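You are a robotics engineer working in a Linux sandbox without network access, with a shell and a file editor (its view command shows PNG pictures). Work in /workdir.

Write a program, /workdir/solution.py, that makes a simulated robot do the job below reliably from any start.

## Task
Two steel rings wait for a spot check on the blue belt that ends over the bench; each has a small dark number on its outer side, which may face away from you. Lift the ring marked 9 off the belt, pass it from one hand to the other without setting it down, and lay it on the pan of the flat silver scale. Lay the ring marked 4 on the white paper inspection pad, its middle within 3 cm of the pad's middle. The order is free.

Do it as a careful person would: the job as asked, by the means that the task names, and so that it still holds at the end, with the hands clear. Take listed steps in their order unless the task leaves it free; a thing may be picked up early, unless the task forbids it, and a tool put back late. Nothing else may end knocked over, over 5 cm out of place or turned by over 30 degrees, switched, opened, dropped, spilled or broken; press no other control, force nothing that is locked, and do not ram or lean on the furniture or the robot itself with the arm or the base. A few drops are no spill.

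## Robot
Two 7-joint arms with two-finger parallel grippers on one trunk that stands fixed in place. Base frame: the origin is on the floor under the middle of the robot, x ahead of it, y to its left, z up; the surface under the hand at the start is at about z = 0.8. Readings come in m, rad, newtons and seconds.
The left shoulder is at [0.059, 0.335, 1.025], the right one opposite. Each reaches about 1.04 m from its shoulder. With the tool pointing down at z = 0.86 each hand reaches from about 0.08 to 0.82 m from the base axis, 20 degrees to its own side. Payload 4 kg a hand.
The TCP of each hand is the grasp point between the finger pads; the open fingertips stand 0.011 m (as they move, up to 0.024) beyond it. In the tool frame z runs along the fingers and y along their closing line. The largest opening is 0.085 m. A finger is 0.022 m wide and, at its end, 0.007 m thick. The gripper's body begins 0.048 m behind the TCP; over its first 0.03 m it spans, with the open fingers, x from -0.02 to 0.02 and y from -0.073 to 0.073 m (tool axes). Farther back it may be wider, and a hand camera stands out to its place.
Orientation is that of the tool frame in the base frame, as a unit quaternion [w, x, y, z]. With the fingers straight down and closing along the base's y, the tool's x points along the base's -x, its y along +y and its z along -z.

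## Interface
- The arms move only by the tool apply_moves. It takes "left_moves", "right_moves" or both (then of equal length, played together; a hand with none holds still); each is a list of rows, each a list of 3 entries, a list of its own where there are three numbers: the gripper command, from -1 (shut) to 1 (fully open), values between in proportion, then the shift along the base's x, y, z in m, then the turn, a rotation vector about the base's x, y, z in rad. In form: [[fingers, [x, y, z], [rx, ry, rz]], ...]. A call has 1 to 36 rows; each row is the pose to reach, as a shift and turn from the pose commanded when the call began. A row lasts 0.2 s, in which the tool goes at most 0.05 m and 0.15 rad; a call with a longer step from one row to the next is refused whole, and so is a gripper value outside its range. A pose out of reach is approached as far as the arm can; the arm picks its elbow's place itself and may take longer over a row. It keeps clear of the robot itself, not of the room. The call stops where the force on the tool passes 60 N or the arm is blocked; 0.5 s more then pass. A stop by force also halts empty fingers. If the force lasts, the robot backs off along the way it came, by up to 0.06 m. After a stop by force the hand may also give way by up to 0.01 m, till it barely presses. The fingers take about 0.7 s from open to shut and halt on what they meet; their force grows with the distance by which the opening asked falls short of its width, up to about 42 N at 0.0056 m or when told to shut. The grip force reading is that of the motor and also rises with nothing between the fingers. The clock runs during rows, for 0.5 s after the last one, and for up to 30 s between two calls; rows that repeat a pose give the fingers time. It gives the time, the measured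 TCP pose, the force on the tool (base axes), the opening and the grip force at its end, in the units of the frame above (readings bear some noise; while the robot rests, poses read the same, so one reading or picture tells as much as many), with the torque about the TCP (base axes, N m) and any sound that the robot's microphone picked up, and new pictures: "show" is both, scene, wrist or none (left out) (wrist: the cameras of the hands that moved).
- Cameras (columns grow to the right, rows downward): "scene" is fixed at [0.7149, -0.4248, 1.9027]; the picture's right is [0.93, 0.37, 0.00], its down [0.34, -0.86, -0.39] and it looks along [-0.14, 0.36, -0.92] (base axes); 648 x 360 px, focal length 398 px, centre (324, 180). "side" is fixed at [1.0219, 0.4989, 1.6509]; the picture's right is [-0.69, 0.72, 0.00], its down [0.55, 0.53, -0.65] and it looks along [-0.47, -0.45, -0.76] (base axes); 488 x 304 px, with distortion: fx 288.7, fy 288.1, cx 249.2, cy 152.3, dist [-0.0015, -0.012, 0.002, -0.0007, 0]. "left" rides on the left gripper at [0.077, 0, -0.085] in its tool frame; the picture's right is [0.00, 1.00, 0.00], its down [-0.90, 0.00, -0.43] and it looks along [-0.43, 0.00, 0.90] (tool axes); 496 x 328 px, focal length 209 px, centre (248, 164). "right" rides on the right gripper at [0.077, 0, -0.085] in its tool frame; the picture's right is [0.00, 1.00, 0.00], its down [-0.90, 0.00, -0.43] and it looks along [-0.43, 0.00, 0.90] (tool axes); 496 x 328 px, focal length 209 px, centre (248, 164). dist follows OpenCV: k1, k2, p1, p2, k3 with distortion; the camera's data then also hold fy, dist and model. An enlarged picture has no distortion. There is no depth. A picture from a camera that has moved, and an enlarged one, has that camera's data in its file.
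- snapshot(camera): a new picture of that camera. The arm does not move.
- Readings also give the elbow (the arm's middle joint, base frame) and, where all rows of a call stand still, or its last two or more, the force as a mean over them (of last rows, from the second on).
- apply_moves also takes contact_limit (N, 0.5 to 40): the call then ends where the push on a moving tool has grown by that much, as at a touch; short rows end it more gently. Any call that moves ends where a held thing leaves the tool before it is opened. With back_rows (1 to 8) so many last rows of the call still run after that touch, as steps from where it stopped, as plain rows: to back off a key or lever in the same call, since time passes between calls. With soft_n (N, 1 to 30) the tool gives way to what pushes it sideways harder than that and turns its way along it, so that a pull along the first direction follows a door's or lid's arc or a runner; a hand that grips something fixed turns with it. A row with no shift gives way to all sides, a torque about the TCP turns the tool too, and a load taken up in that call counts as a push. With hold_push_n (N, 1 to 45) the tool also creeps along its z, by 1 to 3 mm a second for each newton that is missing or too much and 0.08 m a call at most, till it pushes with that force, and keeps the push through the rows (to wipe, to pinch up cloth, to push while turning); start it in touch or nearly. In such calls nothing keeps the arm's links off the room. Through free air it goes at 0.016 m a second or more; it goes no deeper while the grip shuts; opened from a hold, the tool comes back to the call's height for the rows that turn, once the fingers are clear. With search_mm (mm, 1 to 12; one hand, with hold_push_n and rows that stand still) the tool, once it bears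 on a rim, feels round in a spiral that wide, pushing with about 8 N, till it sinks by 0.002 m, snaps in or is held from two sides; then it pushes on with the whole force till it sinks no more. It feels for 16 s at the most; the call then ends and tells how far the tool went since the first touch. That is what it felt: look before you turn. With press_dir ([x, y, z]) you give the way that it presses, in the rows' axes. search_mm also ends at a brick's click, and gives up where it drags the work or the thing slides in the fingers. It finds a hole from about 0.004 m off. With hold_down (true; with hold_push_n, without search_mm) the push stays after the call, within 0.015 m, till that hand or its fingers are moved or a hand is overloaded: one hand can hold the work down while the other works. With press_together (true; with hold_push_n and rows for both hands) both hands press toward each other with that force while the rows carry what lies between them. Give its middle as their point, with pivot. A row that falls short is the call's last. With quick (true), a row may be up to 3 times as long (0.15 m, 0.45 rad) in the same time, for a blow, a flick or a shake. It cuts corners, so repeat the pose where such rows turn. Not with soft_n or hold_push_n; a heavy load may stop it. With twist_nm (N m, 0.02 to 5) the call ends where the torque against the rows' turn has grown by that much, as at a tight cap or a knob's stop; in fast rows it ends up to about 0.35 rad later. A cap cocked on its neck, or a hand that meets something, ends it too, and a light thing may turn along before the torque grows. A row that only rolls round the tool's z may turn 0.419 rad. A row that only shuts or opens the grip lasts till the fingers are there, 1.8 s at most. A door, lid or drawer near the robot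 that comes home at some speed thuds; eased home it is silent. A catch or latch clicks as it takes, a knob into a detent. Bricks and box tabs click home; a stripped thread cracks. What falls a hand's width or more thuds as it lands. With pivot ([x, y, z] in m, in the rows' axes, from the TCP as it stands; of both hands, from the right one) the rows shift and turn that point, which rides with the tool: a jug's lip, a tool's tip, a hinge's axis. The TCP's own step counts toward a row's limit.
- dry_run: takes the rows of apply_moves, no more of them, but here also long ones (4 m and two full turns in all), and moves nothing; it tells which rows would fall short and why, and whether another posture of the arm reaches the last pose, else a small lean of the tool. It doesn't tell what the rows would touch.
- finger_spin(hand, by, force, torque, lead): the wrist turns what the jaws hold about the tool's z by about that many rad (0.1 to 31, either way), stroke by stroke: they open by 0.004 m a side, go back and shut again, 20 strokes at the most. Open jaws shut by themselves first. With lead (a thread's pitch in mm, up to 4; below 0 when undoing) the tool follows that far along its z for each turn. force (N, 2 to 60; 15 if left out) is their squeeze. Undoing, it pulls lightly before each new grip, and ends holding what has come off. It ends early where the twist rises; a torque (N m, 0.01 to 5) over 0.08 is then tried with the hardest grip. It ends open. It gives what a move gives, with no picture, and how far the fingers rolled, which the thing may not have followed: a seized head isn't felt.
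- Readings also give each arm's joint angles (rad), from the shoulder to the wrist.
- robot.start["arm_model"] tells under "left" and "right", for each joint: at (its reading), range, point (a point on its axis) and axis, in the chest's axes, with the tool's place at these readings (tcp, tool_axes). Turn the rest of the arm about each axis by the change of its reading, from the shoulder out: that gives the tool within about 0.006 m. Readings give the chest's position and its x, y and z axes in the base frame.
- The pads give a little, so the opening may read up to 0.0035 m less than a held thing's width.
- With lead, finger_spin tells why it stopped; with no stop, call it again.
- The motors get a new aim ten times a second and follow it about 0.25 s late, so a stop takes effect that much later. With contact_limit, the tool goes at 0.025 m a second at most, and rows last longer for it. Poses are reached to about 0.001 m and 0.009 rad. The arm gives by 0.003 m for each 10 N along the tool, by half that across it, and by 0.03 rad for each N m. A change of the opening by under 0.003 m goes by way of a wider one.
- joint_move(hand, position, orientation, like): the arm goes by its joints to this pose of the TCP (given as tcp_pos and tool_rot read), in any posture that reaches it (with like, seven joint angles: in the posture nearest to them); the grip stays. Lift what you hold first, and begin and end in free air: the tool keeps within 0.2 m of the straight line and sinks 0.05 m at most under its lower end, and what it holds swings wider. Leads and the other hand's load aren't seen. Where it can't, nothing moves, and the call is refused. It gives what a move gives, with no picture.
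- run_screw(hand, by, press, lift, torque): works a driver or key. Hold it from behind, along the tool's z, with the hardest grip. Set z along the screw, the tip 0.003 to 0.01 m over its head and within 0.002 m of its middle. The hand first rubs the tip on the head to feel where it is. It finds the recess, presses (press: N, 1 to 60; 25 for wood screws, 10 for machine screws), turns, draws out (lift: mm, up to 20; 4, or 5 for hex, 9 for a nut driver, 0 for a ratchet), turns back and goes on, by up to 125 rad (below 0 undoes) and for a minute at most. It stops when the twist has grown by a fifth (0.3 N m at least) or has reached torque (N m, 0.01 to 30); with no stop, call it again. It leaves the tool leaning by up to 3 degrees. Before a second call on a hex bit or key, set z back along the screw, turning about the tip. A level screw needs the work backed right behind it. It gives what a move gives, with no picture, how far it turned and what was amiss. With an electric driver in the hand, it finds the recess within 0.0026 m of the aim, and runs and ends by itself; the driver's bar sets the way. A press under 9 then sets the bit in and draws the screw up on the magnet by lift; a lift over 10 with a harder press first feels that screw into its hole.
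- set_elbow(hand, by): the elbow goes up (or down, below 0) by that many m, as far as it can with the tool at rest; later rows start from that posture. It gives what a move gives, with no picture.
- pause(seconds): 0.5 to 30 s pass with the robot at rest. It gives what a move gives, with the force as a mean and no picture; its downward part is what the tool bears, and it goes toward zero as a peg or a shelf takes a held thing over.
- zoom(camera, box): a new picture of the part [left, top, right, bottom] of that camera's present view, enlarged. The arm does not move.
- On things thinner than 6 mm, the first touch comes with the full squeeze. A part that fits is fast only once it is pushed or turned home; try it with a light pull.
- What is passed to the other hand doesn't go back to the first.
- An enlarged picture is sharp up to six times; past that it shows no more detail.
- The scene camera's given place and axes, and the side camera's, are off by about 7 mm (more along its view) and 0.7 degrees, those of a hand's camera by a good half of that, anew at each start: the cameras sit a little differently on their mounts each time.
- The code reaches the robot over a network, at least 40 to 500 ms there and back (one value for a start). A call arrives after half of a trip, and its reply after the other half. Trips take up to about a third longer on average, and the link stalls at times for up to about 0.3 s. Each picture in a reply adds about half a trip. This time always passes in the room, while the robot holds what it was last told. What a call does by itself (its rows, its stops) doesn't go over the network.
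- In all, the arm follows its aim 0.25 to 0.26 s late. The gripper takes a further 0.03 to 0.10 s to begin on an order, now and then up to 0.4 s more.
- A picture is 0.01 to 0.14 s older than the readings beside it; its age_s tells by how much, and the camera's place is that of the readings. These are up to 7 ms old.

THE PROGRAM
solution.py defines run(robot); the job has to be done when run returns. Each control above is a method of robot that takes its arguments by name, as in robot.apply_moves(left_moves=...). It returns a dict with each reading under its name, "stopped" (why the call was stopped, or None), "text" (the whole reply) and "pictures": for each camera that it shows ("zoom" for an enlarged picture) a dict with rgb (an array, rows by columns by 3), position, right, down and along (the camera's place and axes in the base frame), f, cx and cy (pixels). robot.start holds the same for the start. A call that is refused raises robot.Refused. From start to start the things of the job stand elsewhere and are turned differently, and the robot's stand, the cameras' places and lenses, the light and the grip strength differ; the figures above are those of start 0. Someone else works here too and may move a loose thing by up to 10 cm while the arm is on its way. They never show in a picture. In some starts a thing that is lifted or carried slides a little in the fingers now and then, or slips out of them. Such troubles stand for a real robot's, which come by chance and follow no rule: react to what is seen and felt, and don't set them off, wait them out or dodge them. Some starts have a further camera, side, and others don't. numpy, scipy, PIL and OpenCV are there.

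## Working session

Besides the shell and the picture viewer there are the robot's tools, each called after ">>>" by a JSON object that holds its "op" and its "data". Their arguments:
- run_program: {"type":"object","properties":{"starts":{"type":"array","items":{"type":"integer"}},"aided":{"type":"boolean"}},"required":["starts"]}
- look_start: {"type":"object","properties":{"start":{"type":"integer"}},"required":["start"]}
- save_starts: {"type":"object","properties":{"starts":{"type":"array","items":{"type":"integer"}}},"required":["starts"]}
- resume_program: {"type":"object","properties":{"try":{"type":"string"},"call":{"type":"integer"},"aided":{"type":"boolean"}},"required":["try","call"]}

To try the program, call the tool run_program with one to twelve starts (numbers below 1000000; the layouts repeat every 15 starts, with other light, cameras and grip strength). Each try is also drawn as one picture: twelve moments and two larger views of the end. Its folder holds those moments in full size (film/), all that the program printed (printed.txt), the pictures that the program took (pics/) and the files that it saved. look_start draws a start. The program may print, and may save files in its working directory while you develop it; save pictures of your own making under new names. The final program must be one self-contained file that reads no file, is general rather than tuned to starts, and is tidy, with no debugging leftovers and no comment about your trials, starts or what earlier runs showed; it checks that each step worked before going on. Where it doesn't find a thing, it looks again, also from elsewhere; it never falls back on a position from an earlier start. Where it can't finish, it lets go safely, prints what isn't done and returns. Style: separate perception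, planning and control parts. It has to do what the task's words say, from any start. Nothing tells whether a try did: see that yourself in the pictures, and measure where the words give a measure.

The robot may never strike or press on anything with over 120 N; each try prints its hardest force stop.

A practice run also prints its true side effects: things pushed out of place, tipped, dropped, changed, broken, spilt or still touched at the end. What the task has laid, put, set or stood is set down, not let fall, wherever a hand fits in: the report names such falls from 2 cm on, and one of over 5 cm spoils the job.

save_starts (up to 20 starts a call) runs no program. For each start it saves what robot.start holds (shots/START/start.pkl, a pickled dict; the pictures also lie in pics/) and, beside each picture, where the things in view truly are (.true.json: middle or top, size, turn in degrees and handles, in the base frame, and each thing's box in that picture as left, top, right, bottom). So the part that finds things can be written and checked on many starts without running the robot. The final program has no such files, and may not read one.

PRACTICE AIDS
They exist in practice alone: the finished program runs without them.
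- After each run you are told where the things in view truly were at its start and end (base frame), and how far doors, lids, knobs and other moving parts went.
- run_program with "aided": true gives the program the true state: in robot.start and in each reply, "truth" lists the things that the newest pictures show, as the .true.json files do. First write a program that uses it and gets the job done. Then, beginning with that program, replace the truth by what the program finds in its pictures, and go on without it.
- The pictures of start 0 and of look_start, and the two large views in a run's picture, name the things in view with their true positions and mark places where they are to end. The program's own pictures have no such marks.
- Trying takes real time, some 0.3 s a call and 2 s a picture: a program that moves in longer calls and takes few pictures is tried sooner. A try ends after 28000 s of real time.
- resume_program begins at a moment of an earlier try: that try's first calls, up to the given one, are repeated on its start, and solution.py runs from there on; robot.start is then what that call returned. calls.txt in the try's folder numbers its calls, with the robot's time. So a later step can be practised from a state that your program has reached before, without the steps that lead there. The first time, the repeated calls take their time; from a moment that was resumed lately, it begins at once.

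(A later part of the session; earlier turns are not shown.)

View /workdir/runs/039_start119/film.png

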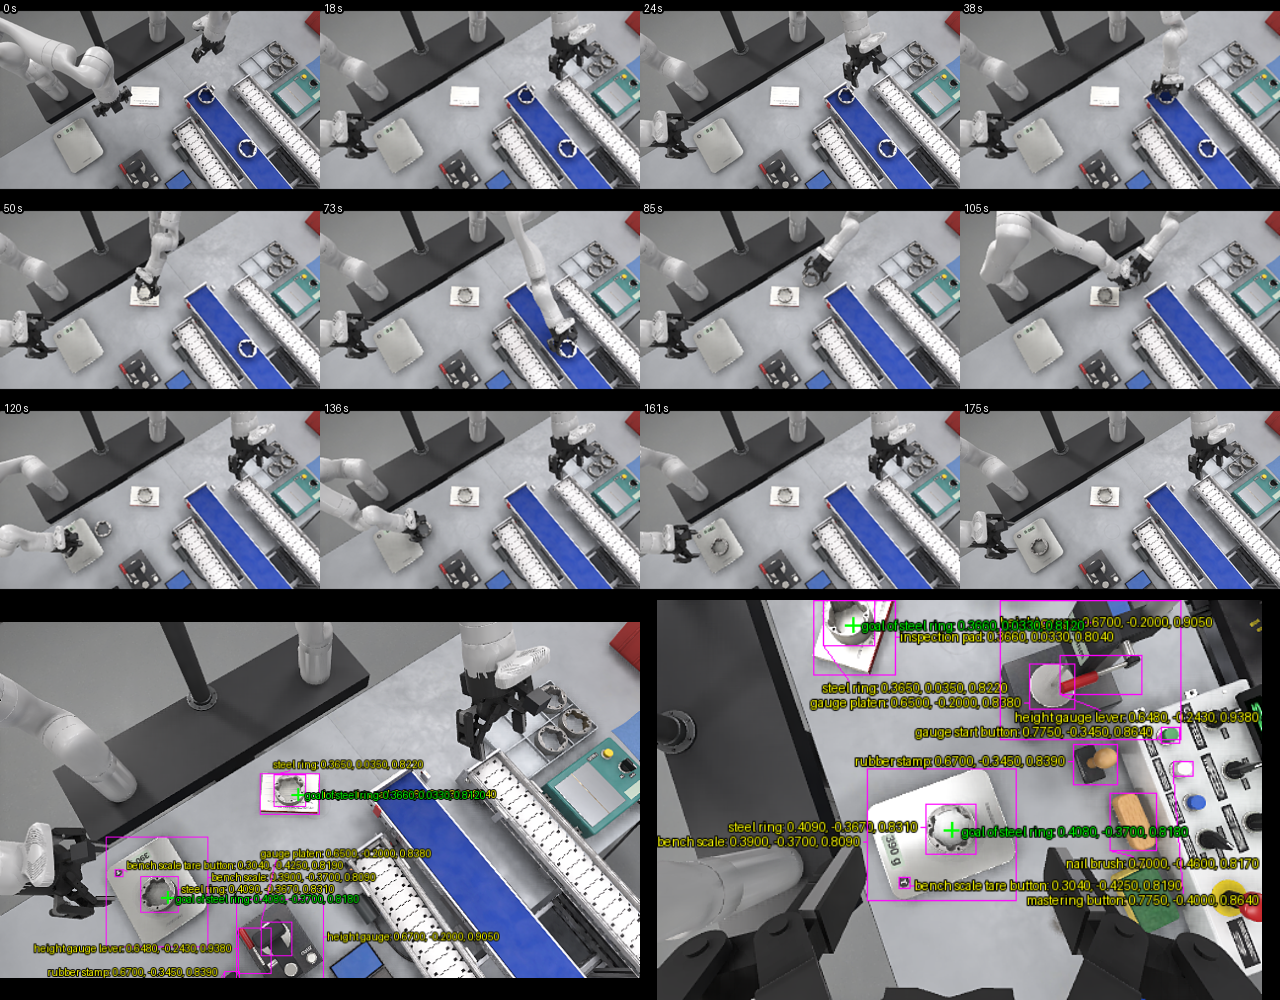

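View /workdir/pics/digits_039.png

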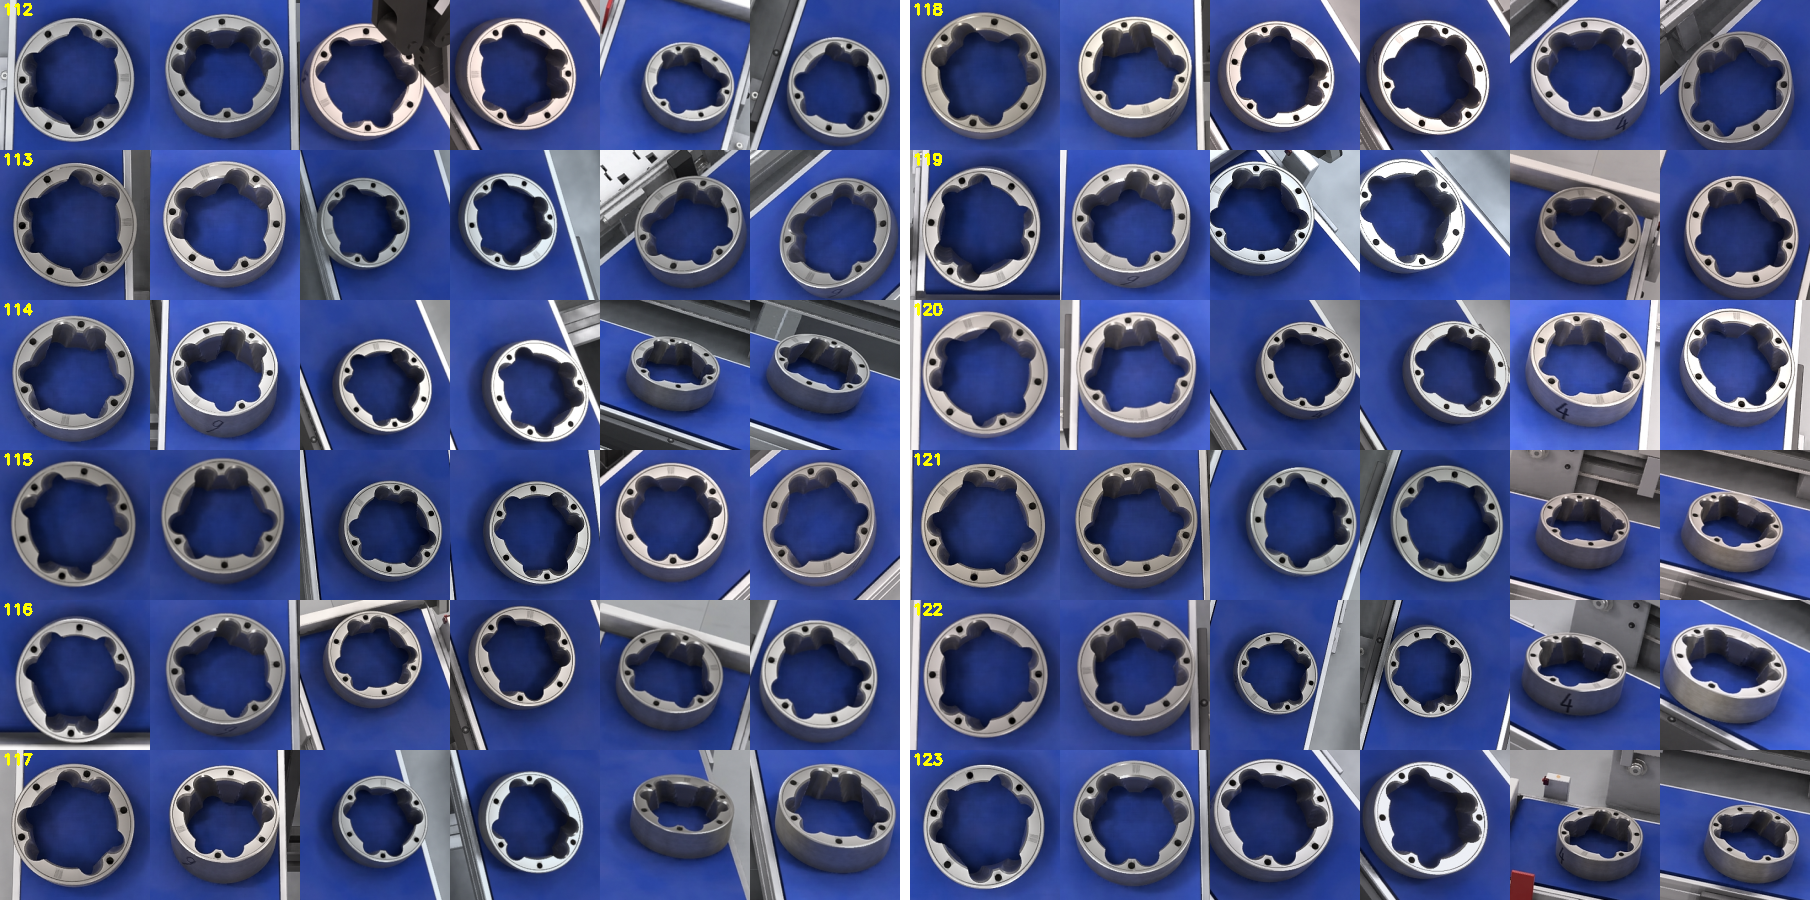

